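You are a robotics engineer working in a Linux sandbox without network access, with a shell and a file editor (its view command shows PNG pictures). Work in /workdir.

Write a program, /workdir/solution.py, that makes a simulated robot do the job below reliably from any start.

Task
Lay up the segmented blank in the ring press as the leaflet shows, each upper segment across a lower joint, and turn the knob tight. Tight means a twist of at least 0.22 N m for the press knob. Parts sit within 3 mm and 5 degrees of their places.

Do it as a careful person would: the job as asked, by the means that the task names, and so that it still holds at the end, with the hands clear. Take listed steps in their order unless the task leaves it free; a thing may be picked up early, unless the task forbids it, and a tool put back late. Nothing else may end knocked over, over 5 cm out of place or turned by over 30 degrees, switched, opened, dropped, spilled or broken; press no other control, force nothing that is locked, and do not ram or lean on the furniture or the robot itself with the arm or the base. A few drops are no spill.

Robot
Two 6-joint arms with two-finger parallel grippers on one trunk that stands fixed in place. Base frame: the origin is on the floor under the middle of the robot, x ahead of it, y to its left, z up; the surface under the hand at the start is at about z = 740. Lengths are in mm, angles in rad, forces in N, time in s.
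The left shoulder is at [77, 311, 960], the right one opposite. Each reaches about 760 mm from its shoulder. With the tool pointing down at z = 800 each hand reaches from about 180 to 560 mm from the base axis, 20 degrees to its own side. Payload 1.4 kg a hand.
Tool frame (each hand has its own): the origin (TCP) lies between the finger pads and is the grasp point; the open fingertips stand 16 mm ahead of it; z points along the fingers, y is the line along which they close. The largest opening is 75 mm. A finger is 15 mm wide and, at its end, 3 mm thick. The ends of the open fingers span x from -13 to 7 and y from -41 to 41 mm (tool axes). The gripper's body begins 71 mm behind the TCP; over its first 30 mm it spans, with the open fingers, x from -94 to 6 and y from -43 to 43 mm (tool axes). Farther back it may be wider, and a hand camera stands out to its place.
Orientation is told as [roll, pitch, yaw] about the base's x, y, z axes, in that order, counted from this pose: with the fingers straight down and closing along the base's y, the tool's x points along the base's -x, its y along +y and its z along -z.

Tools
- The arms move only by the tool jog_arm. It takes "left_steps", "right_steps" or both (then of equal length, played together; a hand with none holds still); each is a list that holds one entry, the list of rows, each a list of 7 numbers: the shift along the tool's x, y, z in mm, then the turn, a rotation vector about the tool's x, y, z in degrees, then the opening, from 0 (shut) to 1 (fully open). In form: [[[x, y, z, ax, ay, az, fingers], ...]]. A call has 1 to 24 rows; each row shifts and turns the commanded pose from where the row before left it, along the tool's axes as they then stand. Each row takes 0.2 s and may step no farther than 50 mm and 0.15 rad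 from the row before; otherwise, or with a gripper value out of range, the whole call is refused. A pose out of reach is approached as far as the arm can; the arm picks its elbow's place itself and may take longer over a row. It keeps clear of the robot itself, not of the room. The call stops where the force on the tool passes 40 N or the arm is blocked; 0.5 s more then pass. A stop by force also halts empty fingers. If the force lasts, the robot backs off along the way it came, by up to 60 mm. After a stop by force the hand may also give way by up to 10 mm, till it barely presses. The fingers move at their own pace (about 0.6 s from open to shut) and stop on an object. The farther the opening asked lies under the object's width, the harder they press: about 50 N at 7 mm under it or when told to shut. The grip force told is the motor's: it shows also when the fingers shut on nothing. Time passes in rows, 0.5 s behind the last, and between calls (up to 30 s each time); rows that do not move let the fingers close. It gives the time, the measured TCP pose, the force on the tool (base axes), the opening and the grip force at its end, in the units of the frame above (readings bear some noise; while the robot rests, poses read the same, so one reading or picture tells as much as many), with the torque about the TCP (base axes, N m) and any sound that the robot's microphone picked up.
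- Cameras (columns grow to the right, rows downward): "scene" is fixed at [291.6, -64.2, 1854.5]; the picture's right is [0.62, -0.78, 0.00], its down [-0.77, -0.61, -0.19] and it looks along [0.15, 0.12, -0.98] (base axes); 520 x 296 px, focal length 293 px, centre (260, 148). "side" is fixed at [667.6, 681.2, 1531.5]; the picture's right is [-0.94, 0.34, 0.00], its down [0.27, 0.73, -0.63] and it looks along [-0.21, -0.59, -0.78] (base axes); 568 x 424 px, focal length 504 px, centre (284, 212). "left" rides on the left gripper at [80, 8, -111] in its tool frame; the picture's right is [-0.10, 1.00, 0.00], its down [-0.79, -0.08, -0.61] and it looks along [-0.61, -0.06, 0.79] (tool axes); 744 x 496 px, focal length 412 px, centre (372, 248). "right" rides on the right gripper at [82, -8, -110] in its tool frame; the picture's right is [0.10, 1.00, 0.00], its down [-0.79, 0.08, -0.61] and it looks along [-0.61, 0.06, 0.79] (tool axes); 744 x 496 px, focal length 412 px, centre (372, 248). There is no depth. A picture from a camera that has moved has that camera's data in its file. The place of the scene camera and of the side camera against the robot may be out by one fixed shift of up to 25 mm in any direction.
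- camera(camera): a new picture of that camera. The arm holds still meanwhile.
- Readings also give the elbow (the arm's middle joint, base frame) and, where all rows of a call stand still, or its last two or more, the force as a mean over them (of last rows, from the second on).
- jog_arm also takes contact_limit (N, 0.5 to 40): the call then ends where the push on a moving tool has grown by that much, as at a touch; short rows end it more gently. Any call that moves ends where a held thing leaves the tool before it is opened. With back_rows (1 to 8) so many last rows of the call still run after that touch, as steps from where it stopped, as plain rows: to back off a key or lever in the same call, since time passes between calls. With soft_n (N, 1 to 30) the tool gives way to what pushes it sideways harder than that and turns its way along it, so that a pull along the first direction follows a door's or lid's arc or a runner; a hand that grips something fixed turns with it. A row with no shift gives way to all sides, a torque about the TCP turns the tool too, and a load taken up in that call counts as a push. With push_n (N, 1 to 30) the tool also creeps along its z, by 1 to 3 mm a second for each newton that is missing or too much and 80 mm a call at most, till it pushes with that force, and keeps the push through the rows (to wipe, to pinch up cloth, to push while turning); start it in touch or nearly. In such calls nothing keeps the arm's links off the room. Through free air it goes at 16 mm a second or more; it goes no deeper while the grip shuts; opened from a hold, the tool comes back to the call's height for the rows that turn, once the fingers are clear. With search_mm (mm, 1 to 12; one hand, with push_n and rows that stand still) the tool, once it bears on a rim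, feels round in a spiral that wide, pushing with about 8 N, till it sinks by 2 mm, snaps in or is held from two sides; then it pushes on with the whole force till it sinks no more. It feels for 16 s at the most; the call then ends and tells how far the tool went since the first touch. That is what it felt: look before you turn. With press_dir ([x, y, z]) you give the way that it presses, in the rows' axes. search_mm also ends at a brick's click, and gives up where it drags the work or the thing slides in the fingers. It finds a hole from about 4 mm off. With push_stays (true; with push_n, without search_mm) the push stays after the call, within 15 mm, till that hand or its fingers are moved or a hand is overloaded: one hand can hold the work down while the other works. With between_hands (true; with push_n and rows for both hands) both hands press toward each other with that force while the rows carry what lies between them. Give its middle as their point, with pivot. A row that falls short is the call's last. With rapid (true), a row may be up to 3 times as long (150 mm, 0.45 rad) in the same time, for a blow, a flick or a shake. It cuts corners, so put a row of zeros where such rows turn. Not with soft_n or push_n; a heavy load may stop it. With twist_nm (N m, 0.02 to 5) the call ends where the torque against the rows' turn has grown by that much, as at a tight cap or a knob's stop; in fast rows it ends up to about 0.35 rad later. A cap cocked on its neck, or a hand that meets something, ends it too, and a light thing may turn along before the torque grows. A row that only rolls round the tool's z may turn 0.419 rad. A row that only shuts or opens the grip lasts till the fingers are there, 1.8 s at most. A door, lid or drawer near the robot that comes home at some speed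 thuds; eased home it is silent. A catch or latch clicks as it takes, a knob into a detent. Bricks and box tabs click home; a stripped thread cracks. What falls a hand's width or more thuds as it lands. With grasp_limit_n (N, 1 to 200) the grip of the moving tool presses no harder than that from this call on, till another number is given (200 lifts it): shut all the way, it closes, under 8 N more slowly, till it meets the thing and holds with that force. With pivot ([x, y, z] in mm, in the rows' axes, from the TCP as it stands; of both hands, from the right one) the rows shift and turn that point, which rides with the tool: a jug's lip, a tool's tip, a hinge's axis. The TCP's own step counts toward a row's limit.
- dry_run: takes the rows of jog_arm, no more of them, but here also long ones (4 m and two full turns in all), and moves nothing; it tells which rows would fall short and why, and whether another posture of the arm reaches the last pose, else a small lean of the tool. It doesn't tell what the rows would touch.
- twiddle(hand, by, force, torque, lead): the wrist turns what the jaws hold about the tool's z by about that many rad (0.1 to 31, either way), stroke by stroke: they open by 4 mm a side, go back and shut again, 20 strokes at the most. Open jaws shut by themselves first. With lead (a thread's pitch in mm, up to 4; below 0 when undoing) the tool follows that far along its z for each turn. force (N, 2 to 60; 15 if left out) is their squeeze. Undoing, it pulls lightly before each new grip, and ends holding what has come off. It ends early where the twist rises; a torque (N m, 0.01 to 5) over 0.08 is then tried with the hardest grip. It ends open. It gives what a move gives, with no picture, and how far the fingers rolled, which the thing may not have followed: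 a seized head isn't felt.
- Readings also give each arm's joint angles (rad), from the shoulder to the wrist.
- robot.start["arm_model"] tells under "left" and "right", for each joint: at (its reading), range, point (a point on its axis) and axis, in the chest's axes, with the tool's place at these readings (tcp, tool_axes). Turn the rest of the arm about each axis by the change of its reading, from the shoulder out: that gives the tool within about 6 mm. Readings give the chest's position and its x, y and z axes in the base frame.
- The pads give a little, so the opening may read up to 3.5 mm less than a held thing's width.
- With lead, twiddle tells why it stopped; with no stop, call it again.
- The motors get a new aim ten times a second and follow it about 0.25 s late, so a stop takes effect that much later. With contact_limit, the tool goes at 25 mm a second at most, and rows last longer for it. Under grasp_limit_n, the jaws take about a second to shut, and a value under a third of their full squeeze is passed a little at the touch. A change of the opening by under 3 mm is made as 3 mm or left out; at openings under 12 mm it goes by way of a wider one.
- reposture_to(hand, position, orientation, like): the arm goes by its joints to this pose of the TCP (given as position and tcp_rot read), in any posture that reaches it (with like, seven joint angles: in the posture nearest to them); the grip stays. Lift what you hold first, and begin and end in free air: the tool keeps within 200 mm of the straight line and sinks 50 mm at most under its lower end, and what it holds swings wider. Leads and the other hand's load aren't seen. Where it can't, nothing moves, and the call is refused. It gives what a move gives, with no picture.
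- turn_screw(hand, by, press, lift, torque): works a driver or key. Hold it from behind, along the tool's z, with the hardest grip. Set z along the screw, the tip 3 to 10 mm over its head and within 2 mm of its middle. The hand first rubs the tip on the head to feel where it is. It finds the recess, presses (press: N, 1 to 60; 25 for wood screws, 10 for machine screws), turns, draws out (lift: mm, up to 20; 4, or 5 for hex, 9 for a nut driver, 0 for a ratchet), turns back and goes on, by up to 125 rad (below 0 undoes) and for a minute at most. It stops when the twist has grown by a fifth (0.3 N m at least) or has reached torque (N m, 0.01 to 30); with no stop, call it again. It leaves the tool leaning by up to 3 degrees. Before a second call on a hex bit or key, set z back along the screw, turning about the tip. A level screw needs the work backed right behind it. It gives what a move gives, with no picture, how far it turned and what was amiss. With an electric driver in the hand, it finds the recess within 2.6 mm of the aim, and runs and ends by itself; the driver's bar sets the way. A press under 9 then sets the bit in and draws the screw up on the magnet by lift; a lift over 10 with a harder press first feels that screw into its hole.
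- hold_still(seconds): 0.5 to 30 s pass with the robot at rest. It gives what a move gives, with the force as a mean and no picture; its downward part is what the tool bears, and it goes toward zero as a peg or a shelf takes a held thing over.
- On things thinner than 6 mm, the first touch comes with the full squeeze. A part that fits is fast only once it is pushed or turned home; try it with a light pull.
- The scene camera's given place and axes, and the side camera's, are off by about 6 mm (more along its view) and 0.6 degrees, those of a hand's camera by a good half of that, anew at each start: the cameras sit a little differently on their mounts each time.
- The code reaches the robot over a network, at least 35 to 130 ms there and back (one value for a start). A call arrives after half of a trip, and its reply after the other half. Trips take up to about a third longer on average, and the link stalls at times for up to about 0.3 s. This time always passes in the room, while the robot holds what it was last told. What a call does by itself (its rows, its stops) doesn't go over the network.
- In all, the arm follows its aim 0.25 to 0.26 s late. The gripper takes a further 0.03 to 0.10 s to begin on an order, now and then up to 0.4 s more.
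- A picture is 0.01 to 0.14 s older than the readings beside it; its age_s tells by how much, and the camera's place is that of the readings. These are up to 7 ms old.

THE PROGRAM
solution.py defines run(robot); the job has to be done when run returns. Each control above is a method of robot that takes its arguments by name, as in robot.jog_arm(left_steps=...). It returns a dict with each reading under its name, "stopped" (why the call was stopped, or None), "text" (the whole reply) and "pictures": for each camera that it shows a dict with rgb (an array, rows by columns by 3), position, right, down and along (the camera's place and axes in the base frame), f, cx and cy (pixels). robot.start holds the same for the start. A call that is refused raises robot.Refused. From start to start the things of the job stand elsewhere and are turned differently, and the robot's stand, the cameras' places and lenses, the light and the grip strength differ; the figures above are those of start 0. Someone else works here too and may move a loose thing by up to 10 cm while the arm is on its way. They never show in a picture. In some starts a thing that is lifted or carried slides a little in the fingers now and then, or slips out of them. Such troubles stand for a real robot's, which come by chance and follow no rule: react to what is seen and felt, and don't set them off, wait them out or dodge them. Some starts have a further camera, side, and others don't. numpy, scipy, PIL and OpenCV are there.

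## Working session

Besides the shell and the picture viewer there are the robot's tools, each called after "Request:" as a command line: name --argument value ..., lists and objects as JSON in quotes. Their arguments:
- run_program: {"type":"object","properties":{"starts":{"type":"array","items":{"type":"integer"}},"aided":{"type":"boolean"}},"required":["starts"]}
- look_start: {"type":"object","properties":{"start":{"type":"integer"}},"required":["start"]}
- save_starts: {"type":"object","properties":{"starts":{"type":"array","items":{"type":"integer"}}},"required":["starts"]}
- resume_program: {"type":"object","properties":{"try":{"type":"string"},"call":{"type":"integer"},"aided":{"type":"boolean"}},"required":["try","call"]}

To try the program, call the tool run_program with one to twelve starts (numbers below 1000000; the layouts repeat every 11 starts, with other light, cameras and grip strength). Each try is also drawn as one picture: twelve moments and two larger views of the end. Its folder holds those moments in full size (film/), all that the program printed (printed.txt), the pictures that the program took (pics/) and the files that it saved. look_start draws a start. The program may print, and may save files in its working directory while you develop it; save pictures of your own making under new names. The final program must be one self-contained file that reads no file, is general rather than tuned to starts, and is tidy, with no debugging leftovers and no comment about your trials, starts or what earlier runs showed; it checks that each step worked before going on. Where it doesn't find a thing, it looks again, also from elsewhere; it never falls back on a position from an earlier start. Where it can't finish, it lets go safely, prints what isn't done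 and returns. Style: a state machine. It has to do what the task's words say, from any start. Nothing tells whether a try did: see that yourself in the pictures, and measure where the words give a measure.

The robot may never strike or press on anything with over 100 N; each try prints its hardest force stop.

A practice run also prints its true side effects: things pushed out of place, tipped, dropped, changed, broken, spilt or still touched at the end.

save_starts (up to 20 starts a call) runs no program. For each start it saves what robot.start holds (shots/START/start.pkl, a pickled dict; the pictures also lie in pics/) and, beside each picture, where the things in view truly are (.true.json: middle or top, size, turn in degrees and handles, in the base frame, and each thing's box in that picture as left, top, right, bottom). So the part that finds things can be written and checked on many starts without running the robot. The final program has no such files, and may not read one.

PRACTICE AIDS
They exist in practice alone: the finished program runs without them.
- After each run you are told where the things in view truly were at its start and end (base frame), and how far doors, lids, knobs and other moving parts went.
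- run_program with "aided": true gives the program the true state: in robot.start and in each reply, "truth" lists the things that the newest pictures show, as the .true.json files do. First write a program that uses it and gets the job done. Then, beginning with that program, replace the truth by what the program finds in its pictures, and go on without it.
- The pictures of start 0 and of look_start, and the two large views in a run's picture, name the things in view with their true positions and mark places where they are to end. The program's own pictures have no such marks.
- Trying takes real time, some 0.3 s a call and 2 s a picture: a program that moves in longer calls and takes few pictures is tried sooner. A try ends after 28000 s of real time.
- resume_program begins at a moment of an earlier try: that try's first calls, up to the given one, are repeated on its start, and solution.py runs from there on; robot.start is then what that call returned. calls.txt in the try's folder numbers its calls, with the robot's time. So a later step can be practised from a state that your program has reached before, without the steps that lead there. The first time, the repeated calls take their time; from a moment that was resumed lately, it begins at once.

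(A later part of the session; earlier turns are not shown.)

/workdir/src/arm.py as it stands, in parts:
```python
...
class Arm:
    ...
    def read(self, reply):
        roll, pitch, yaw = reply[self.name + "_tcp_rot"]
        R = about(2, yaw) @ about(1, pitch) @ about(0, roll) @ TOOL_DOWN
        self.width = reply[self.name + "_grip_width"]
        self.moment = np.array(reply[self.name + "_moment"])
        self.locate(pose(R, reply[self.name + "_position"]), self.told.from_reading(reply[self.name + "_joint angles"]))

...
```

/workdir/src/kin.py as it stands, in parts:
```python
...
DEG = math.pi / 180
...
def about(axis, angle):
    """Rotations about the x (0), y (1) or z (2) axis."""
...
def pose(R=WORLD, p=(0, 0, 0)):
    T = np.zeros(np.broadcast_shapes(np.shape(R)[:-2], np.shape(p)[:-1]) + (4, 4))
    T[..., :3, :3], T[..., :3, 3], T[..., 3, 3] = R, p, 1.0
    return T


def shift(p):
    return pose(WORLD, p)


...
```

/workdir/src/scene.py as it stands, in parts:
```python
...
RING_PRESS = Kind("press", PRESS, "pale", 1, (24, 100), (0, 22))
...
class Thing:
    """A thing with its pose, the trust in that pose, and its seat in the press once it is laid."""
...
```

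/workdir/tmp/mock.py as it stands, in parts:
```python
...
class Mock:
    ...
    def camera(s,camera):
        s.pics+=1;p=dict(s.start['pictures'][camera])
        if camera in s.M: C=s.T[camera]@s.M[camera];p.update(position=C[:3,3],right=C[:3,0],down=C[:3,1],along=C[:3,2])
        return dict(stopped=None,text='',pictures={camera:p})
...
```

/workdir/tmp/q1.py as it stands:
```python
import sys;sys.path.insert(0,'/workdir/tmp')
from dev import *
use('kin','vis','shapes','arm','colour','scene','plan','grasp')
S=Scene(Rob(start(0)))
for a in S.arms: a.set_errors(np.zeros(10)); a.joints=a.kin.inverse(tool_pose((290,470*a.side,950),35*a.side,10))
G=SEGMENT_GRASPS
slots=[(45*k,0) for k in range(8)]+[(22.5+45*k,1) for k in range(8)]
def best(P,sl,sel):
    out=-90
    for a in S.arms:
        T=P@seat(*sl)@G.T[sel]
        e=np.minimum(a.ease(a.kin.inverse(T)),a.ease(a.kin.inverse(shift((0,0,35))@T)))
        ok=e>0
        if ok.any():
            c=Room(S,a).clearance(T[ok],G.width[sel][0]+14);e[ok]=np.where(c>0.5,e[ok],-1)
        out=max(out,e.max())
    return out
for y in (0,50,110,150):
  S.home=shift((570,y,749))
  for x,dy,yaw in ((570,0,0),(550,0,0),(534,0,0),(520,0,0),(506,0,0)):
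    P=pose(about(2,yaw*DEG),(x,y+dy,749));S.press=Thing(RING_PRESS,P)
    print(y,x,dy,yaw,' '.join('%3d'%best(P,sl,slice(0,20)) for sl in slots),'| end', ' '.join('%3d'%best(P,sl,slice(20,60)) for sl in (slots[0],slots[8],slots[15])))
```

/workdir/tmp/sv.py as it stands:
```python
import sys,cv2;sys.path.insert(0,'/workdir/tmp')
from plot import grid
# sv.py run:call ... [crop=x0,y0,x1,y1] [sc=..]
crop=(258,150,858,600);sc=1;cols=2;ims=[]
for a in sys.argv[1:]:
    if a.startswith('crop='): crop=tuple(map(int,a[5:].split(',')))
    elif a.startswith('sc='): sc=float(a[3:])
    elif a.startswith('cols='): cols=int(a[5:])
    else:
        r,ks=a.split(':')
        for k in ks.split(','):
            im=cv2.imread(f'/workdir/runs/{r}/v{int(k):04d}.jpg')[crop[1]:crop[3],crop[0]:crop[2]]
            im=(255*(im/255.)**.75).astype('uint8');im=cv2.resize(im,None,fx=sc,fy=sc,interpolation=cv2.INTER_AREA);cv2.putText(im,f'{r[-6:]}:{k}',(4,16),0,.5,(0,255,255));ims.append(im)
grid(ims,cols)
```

Request:
run_program --starts '[5,9]' --aided true

```text
start 5: the program crashed; ended at 364 s after 273 calls; force stops 0; side effects: none; picture: runs/014_start5/film.png
truly, at the start (base frame, mm): ring press middle [570.0, -50.0, 796.0], turned -90.0 degrees; walnut segment middle [510.0, 86.0, 760.0], turned -76.0 degrees; walnut segment middle [300.0, -7.0, 751.0], turned 5.0 degrees; walnut segment middle [482.0, 358.0, 758.0], turned -122.0 degrees; walnut segment middle [312.0, 232.0, 751.0], turned -9.0 degrees; walnut segment middle [360.0, -97.0, 751.0], turned -65.0 degrees; walnut segment middle [284.0, -115.0, 751.0], turned -78.0 degrees; walnut segment middle [445.0, -434.0, 760.0], turned 11.0 degrees; walnut segment middle [302.0, -426.0, 751.0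], turned 102.0 degrees; maple segment middle [660.0, -195.0, 760.0], turned -157.0 degrees; maple segment middle [627.0, 168.0, 760.0], turned 9.0 degrees; maple segment middle [536.0, 207.0, 760.0], turned -122.0 degrees; maple segment middle [544.0, 285.0, 760.0], turned -151.0 degrees; padauk segment middle [693.0, 24.0, 760.0], turned -100.0 degrees; padauk segment middle [707.0, -121.0, 760.0], turned -180.0 degrees; padauk segment middle [531.0, -301.0, 760.0], turned 21.0 degrees
truly, at the end (base frame, mm): ring press middle [569.0, -50.0, 796.0], turned -90.0 degrees; walnut segment middle [510.0, 86.0, 760.0], turned -76.0 degrees; walnut segment middle [300.0, -7.0, 751.0], turned 5.0 degrees; walnut segment middle [516.0, -50.0, 775.0], turned 91.0 degrees; walnut segment middle [312.0, 232.0, 751.0], turned -9.0 degrees; walnut segment middle [360.0, -97.0, 751.0], turned -65.0 degrees; walnut segment middle [533.0, -87.0, 772.0], turned 135.0 degrees; walnut segment middle [532.0, -13.0, 772.0], turned 46.0 degrees; walnut segment middle [302.0, -426.0, 751.0], turned 102.0 degrees; maple segment middle [660.0, -195.0, 760.0], turned -157.0 degrees; maple segment middle [627.0, 168.0, 760.0], turned 9.0 degrees; maple segment middle [536.0, 207.0, 760.0], turned -122.0 degrees; maple segment middle [544.0, 285.0, 760.0], turned -151.0 degrees; padauk segment middle [693.0, 24.0, 760.0], turned -100.0 degrees; padauk segment middle [707.0, -121.0, 760.0], turned -180.0 degrees; padauk segment middle [531.0, -301.0, 760.0], turned 21.0 degrees
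0.4] (array([-0. ,  0.3,  0.6]), 0)
[124 184s] REL [ 2.9  4.3  8.6 -0.3  0.  -0.2]
[126 186s]  DROP flat 0.29 x3.0 free 0.47 [-2.4  0.1  4.4 14.1 -0.2 -0.8] (array([2.1, 1. , 3.6]), 14)
[129 190s]  PUSH flat 0.25 x2.4 free 0.38 [ 5.1  0.1  1.  12.7 -2.1 -3.5] (array([ 2.1, -0.4,  3.6]), 14)
[146 211s] REL [ 0.4 -0.   8.2 -0.5  0.2 -0.5]
[148 213s]  DROP flat 0.72 x-0.1 free 0.70 [ 0.6 -0.1 -0.7 -0.3 -0.1 -0.4] (array([-0. ,  0.3,  0.6]), 0)
[161 227s] REL [ 1.5  4.6  7.1  0.1 -0.4  0.1]
[163 228s]  DROP flat 0.22 x2.2 free 0.69 [ 1.2  1.7  2.9 14.2  0.8 -3.9] (array([1.4, 1.7, 3.6]), 14)
[166 233s]  PUSH flat 0.56 x-0.7 free 0.73 [ 1.3 -0.7  1.4  2.1 -5.7 -0.6] (array([ 0.7, -0.4,  2.6]), 6)
[181 250s] REL [-0.4  0.2  7.9 -0.6 -0.  -0.1]
[183 251s]  DROP flat 0.73 x-0.0 free 0.71 [ 0.6 -0.3 -0.6 -0.3  0.  -0.1] (array([-0. ,  0.3,  0.6]), 0)
[196 265s] REL [-0.8  0.6  8.  -0.9  0.4 -0.1]
[198 266s]  DROP flat 0.74 x0.4 free 0.74 [ 0.6  0.2 -0.4 -0.2  0.1 -0.2] (array([1.4, 0.3, 0.6]), 0)
[199 268s] TRANSFER 0.89 225 right 17
[220 296s] REL [ 0.6  0.8  6.6 -0.7 -0.2  0. ]
[222 298s]  DROP flat 0.78 x0.1 free 0.72 [ 0.6 -0.4 -0.1 -0.4 -0.1  1.2] (array([ 0. , -1.1,  0.6]), 0)
[223 300s] TRANSFER 0.81 180 left 19
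[246 334s] REL [ 0.8  0.8  6.8 -1.  -0.5 -0. ]
[248 336s]  DROP flat 0.64 x0.1 free 0.73 [-0.3 -0.7  0.3  0.1  0.8  0.1] (array([-1. , -1. ,  0.6]), 0)
[267 354s] REL [ 2.4  4.9  5.8  0.1 -0.2  0.1]
[269 355s]  DROP flat 0.46 x1.3 free 0.76 [ 0.6  2.3  2.8 15.5 -0.1  0.3] (array([1. , 3. , 3.6]), 16)
[272 361s]  PUSH flat 0.28 x-0.1 free 0.73 [ 0.2  0.   2.4 13.7 -0.1  0.7] (array([-0. ,  1. ,  3.6]), 14)
Traceback (most recent call last):
  File "solution.py", line 1401, in run
    W.pick(arm, thing, G.T[g], G.width[g])
    ~~~~~~^^^^^^^^^^^^^^^^^^^^^^^^^^^^^^^^
  File "solution.py", line 1231, in pick
    self.travel(arm, lifted(thing.T @ grasp, 35), width + self.SPARE)
    ~~~~~~~~~~~^^^^^^^^^^^^^^^^^^^^^^^^^^^^^^^^^^^^^^^^^^^^^^^^^^^^^^
  File "solution.py", line 1140, in travel
    self.move(arm, arm.kin.inverse(T), opening)
    ~~~~~~~~~^^^^^^^^^^^^^^^^^^^^^^^^^^^^^^^^^^
  File "solution.py", line 1144, in move
    raise Trouble(f"the {arm.name} arm does not reach that far")
<run_path>.Trouble: the left arm does not reach that far

start 9: the program ran to its end; ended at 528 s after 400 calls; force stops 0; side effects: none; picture: runs/014_start9/film.png
truly, at the start (base frame, mm): ring press middle [570.0, 0.0, 796.0], turned -90.0 degrees; walnut segment middle [424.0, 23.0, 760.0], turned 30.0 degrees; walnut segment middle [424.0, 101.0, 760.0], turned 113.0 degrees; walnut segment middle [391.0, 375.0, 755.0], turned -131.0 degrees; walnut segment middle [416.0, 270.0, 760.0], turned -69.0 degrees; walnut segment middle [358.0, -58.0, 751.0], turned 113.0 degrees; walnut segment middle [500.0, -140.0, 760.0], turned 123.0 degrees; walnut segment middle [298.0, -251.0, 751.0], turned 106.0 degrees; walnut segment middle [437.0, -253.0, 760.0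], turned 170.0 degrees; maple segment middle [667.0, 165.0, 760.0], turned 177.0 degrees; maple segment middle [714.0, 70.0, 760.0], turned 79.0 degrees; maple segment middle [604.0, 395.0, 760.0], turned -32.0 degrees; maple segment middle [530.0, 370.0, 760.0], turned -129.0 degrees; padauk segment middle [693.0, -179.0, 760.0], turned 40.0 degrees; padauk segment middle [608.0, -126.0, 760.0], turned 18.0 degrees; padauk segment middle [525.0, -240.0, 760.0], turned -90.0 degrees
truly, at the end (base frame, mm): ring press middle [565.0, 2.0, 796.0], turned -90.0 degrees; walnut segment middle [424.0, 23.0, 760.0], turned 30.0 degrees; walnut segment middle [530.0, -36.0, 772.0], turned 136.0 degrees; walnut segment middle [514.0, 1.0, 772.0], turned 90.0 degrees; walnut segment middle [416.0, 270.0, 760.0], turned -69.0 degrees; walnut segment middle [529.0, 39.0, 772.0], turned 46.0 degrees; walnut segment middle [500.0, -140.0, 760.0], turned 123.0 degrees; walnut segment middle [298.0, -251.0, 751.0], turned 106.0 degrees; walnut segment middle [437.0, -253.0, 760.0], turned 170.0 degrees; maple segment middle [667.0, 165.0, 760.0], turned 177.0 degrees; maple segment middle [714.0, 70.0, 760.0], turned 79.0 degrees; maple segment middle [604.0, 395.0, 760.0], turned -32.0 degrees; maple segment middle [530.0, 370.0, 760.0], turned -129.0 degrees; padauk segment middle [693.0, -179.0, 760.0], turned 40.0 degrees; padauk segment middle [608.0, -126.0, 760.0], turned 18.0 degrees; padauk segment middle [525.0, -240.0, 760.0], turned -90.0 degrees
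2]
[172 247s]  DROP flat 0.37 x3.3 free 0.50 [-1.6 -0.3  4.4 12.7 -0.8 -3.5] (array([ 3.5, -0.4,  3.6]), 14)
[175 251s]  PUSH flat 0.49 x0.5 free 0.72 [ 2.6 -0.7  2.   2.9 -6.7  0.9] (array([ 2.1, -0.4,  2.6]), 7)
[188 267s] REL [ 0.2  0.1  8.7 -0.5 -0.3  0.3]
[190 268s]  DROP flat 0.68 x-1.1 free 0.67 [-1.   0.  -0.2 -0.3  0.1  0.5] (array([-1.4,  0.3,  0.6]), 0)
[205 284s] REL [-0.1  0.1  7.2 -1.2 -0.4  0.2]
[207 286s]  DROP flat 0.71 x-0.5 free 0.72 [-0.4 -0.4 -0.2 -0.3  0.1 -0.5] (array([-0.7, -0.4,  0.6]), 0)
[208 288s] TRANSFER 0.89 225 left 17
[230 319s] REL [ 0.6  0.8  6.5 -1.2  0.1  0.4]
[232 320s]  DROP flat 0.64 x1.1 free 0.64 [ 1.7 -0.5  0.3  0.  -0.3 -0.3] (array([ 0.7, -0.4,  0.6]), 0)
[233 323s] TRANSFER 0.89 180 left 17
[247 348s] REL [-0.   0.6  8.6 -0.  -0.2 -0.5]
[249 350s]  DROP flat 0.54 x-0.0 free 0.53 [-0.2  0.2 -0.2  0.1 -0.  -0.2] (array([-1. ,  1. ,  0.6]), 0)
[262 365s] REL [-2.   4.   7.5 -0.6 -0.2 -0.3]
[264 367s]  DROP flat 0.30 x-0.6 free 0.76 [-0.7  2.2  3.1 15.2 -0.2  0.6] (array([-2. ,  2. ,  3.6]), 15)
[267 373s]  PUSH flat 0.56 x0.3 free 0.56 [ 0.2 -0.5 -0.   0.2  0.1 -0.5] (array([-1. , -1. ,  0.6]), 0)
[279 388s] REL [-0.1  0.5  7.8 -0.7 -0.1 -0.2]
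[281 389s]  DROP flat 0.51 x0.1 free 0.53 [-0.2 -0.6 -0.1 -0.2  0.2  0.3] (array([-1. ,  0. ,  0.6]), 0)
[299 410s] REL [ 1.8  3.9  7.3 -0.   0.3  0. ]
[301 411s]  DROP flat 0.42 x-0.2 free 0.76 [ 0.8  1.4  2.8 14.6 -0.1  0.1] (array([-0. ,  1. ,  3.6]), 15)
[304 418s]  PUSH flat 0.49 x0.0 free 0.48 [ 0.3 -0.6 -0.1  0.2 -0.5 -0.5] (array([-1. , -1. ,  0.6]), 0)
[327 443s] REL [-0.3  1.6  7.2  1.2  0.  -0.3]
[329 444s]  DROP flat 0.43 x-0.9 free 0.70 [-0.7  0.7  2.7 14.1  0.  -0.3] (array([-1. ,  1. ,  3.6]), 14)
[332 450s]  PUSH flat 0.54 x0.1 free 0.53 [ 0.5 -0.6 -0.1 -0.2 -0.7 -0.5] (array([-1. ,  0. ,  0.6]), 0)
[345 465s] REL [-2.6  3.3  7.5 -0.3  0.7 -0.1]
[347 467s]  DROP flat 0.34 x-2.2 free 0.75 [-0.7  2.4  3.1 15.3 -0.2  0.6] (array([-2. ,  3. ,  3.6]), 15)
[350 474s]  PUSH flat 0.55 x0.1 free 0.58 [ 0.2 -0.5 -0.   0.2 -0.  -0.3] (array([-1. ,  0. ,  0.6]), 0)
[370 494s] REL [-1.2  0.   9.  -0.6  0.6 -0.1]
[372 496s]  DROP flat 0.59 x-0.2 free 0.60 [-0.3  0.4 -0.4 -0.4 -0.5 -0. ] (array([-1. ,  1. ,  0.6]), 0)
[394 518s] REL [-0.4  1.4  6.7  0.2  0.1 -0.6]
[396 520s]  DROP flat 0.42 x-0.8 free 0.71 [ 0.1  0.4  2.9 14.1 -0.1 -0.1] (array([-1. ,  0. ,  3.6]), 14)
[399 526s]  PUSH flat 0.55 x-0.0 free 0.56 [ 0.7 -0.5 -0.4  0.1 -1.5 -0.6] (array([-1. , -1. ,  0.6]), 0)
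```

```bash
cd /workdir && for r in 014_start5 014_start9; do grep -E 'REL|DROP|PUSH' runs/$r/log.txt | head -n $([ $r = 014_start5 ] && echo 7 || echo 12) | cut -c1-120; done; python tmp/sv.py 014_start5:126,129 014_start9:304,332
```

```text
[67 122s] REL [-0.1  0.3  6.8 -0.9 -0.1 -0. ]
[69 123s]  DROP flat 0.75 x-0.2 free 0.74 [ 0.4  0.4 -0.6 -0.2  0.  -0.2] (array([-0. ,  0.3,  0.6]), 0)
[83 140s] REL [ 1.8  3.   7.7 -0.3  0.  -0.1]
[85 141s]  DROP flat 0.31 x2.8 free 0.70 [ 1.7  0.6  2.6 14.   0.2 -0.2] (array([1.4, 0.3, 3.6]), 14)
[88 145s]  PUSH flat 0.27 x1.6 free 0.45 [ 1.  -0.1  2.7 11.5  0.3 -3.6] (array([ 2.1, -0.4,  3.6]), 13)
[109 168s] REL [-1.1  0.7  6.9  0.   0.2 -0.6]
[111 169s]  DROP flat 0.72 x0.2 free 0.73 [ 0.4 -0.5 -0.4 -0.2  0.1 -0.4] (array([-0. ,  0.3,  0.6]), 0)
[63 122s] REL [-0.7  0.5  8.2 -0.3  0.1  0.4]
[65 124s]  DROP flat 0.72 x-1.3 free 0.72 [-1.2 -0.1 -0.2 -0.3  0.1  0.7] (array([-1.4,  0.3,  0.6]), 0)
[80 141s] REL [-2.6  4.3  7.9  0.4  0.4  0.1]
[82 142s]  DROP flat 0.37 x-0.7 free 0.76 [-2.6  1.7  2.7 14.2 -0.   0.3] (array([-2.8,  1.7,  3.6]), 15)
[85 146s]  PUSH flat 0.36 x-0.0 free 0.52 [-2.7  0.2  2.9  9.7  0.4 -4.8] (array([-1.4, -1.1,  3.6]), 12)
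[109 172s] REL [-3.1  0.6  6.5 -0.3  0.9 -0.2]
[111 173s]  DROP flat 0.35 x-1.3 free 0.73 [-1.6 -0.1  1.9  2.6  6.8 -0.4] (array([-2.1, -0.4,  2.6]), 7)
[114 178s]  PUSH flat 0.36 x-1.8 free 0.66 [-1.6 -0.7  1.9  2.5  6.7 -0.5] (array([-2.1, -0.4,  2.6]), 7)
[128 197s] REL [-3.2  4.8  6.9  1.1 -0.3  0. ]
[130 199s]  DROP flat 0.35 x1.1 free 0.74 [-1.7  1.8  2.9 14.3 -0.1  2. ] (array([-2.1,  1. ,  3.6]), 15)
[133 204s]  PUSH flat 0.35 x0.6 free 0.74 [-1.9  0.4  2.8 13.7 -0.   1.5] (array([-2.1, -0.4,  3.6]), 14)
[155 230s] REL [-0.1  0.5  7.5 -0.3 -0.2  0.2]
```

View /workdir/tmp/m.png

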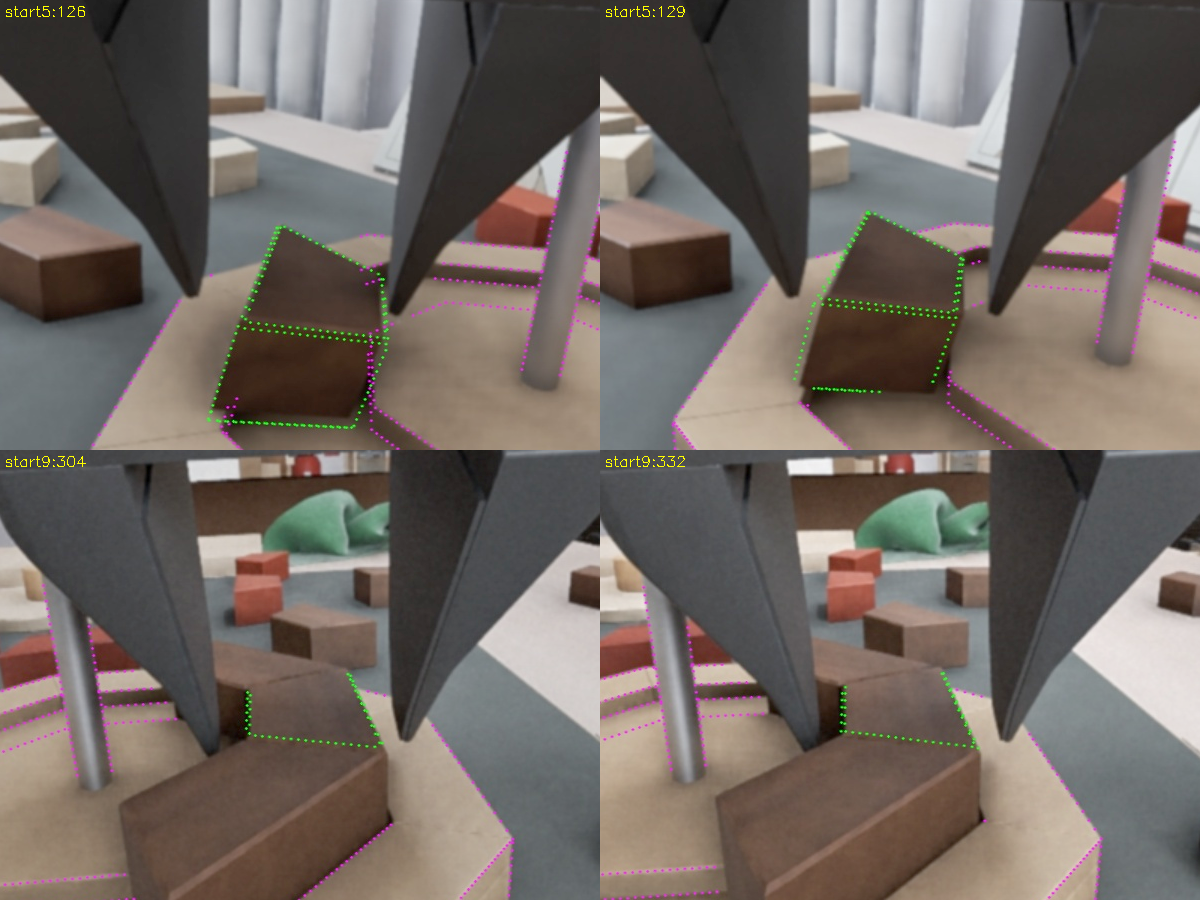

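```bash
cd /workdir
awk '{k=substr($1,2)+0} (k>=86&&k<=109)||(k>=312&&k<=327)||(k>=380&&k<=394)' runs/014_start9/log.txt | cut -c1-90 | grep -v '] press'; sed -n '96,109p;316,327p' runs/014_start9/calls.txt | tr '\n' ';'
```

```text
[88 150s] refit q0.74 s0.94 d[ 1.4 -2.  -0.8  1.5  0.6  4.1]
[91 156s] at grasp [-0.2  1.7 -0.4  0.8 -0.2 -0.4]
[92 157s] width 27.00
[94 159s] held q0.81 s0.82 d[-0.  -0.1  0.6 -0.1 -0.3 -0.1]
[95 159s] held q0.81 s0.82 d[-0. -0. -0. -0.  0. -0.]
[97 163s] hold [-1.2  2.2 -1.5  0.1  0.3  0.2] 3.56
[101 166s] hold [-1.2 -0.  -2.  -0.5  0.2 -0. ] 1.95
[105 169s] hold [-2.1  0.  -1.7 -0.4  0.5 -0.1] 3.31
[109 172s] hold [-3.1  0.3 -0.8 -0.3  0.9 -0.2] 4.80
[109 172s] REL [-3.1  0.6  6.5 -0.3  0.9 -0.2]
[312 429s] held q0.77 s0.83 d[ 0.8 -0.4  0.3 -1.4  0.3  0.5]
[313 429s] held q0.78 s0.83 d[-0.  -0.  -0.  -0.1 -0.   0.1]
[315 432s] hold [-0.1  6.   1.1  0.2 -0.3 -0.1] 9.84
[320 437s] hold [-1.3  0.1  4.8  0.5  0.3 -0. ] 3.64
[324 441s] hold [ 0.5  0.5  2.   1.1 -0.4 -0.2] 1.58
[327 443s] hold [-0.3  1.3 -0.1  1.2  0.  -0.3] 1.59
[327 443s] REL [-0.3  1.6  7.2  1.2  0.  -0.3]
[380 506s] held q0.80 s0.83 d[ 1.3 -0.3  1.  -0.8 -0.  -0. ]
[381 506s] held q0.80 s0.83 d[ 0.  -0.  -0.  -0.1 -0.   0.1]
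[383 509s] hold [ 2.5  5.6 -1.2  0.6 -0.4  0.2] 9.17
[388 514s] hold [-0.5  1.8  0.3  0.5  0.1 -0.4] 2.74
[391 516s] hold [ 0.6  0.9 -0.9  0.3 -0.2 -0.1] 1.41
[394 518s] hold [-0.4  1.1 -0.6  0.2  0.1 -0.6] 1.73
[394 518s] REL [-0.4  1.4  6.7  0.2  0.1 -0.6]
96 162.6 s jog_arm;97 162.7 s camera;98 163.7 s jog_arm;99 164.7 s jog_arm;100 165.7 s jog_arm;101 165.8 s camera;102 166.8 s jog_arm;103 167.8 s jog_arm;104 168.8 s jog_arm;105 168.9 s camera;106 169.9 s jog_arm;107 170.9 s jog_arm;108 171.9 s jog_arm;109 172.0 s camera;316 433.7 s jog_arm;317 434.6 s jog_arm;318 435.8 s jog_arm;319 437.0 s jog_arm;320 437.1 s camera;321 438.2 s jog_arm;322 439.3 s jog_arm;323 440.9 s jog_arm;324 441.0 s camera;325 442.1 s jog_arm;326 443.1 s jog_arm;327 443.1 s camera;
```

```bash
cd /workdir
cat > tmp/q5.py <<'E'
exec(open('/workdir/tmp/q1.py').read().split('for y in (0,50')[0])
for y in (0,50,110,150):
  S.home=shift((570,y,749));res=[]
  for a in range(120,250,15):
   for yaw in (-22,-15,-8,0,8,15,22):
    P=pose(about(2,yaw*DEG),(570+43*math.cos(a*DEG),y+43*math.sin(a*DEG),749));S.press=Thing(RING_PRESS,P)
    e=[best(P,sl,slice(0,20)) for sl in (slots[0],slots[1],slots[7],slots[8],slots[15])];e0=best(P,slots[0],slice(20,60))
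    res.append((min(e),min(max(e[0],e0),*e[1:]),a,yaw,np.round(e+[e0])))
  print(y,'all radial',*sorted(res,key=lambda r:-r[0])[0][2:],'| far endwise',*sorted(res,key=lambda r:-r[1])[0][2:],'| no yaw',*sorted([r for r in res if r[3]==0],key=lambda r:-r[1])[0][2:])
E
python tmp/q5.py
```

```text
0 all radial 165 8 [16. 39. 33. 31. 19.  9.] | far endwise 165 8 [16. 39. 33. 31. 19.  9.] | no yaw 150 0 [-90.  37.  34.  26.  23.   8.]
50 all radial 195 -15 [17. 33. 37. 17. 30. 11.] | far endwise 165 0 [11. 40. 31. 29. 19. 18.] | no yaw 165 0 [11. 40. 31. 29. 19. 18.]
110 all radial 195 -22 [13. 32. 31. 12. 25. 19.] | far endwise 180 -15 [-21.  36.  29.  20.  21.  22.] | no yaw 210 0 [10. 40. 27. 29. 13. 20.]
150 all radial 225 -22 [-28.  30.  31.   5.  19.  18.] | far endwise 150 -15 [-90.  35.  35.  19.  18.  25.] | no yaw 240 0 [-90.  38.  20.  26. -28.  18.]
```

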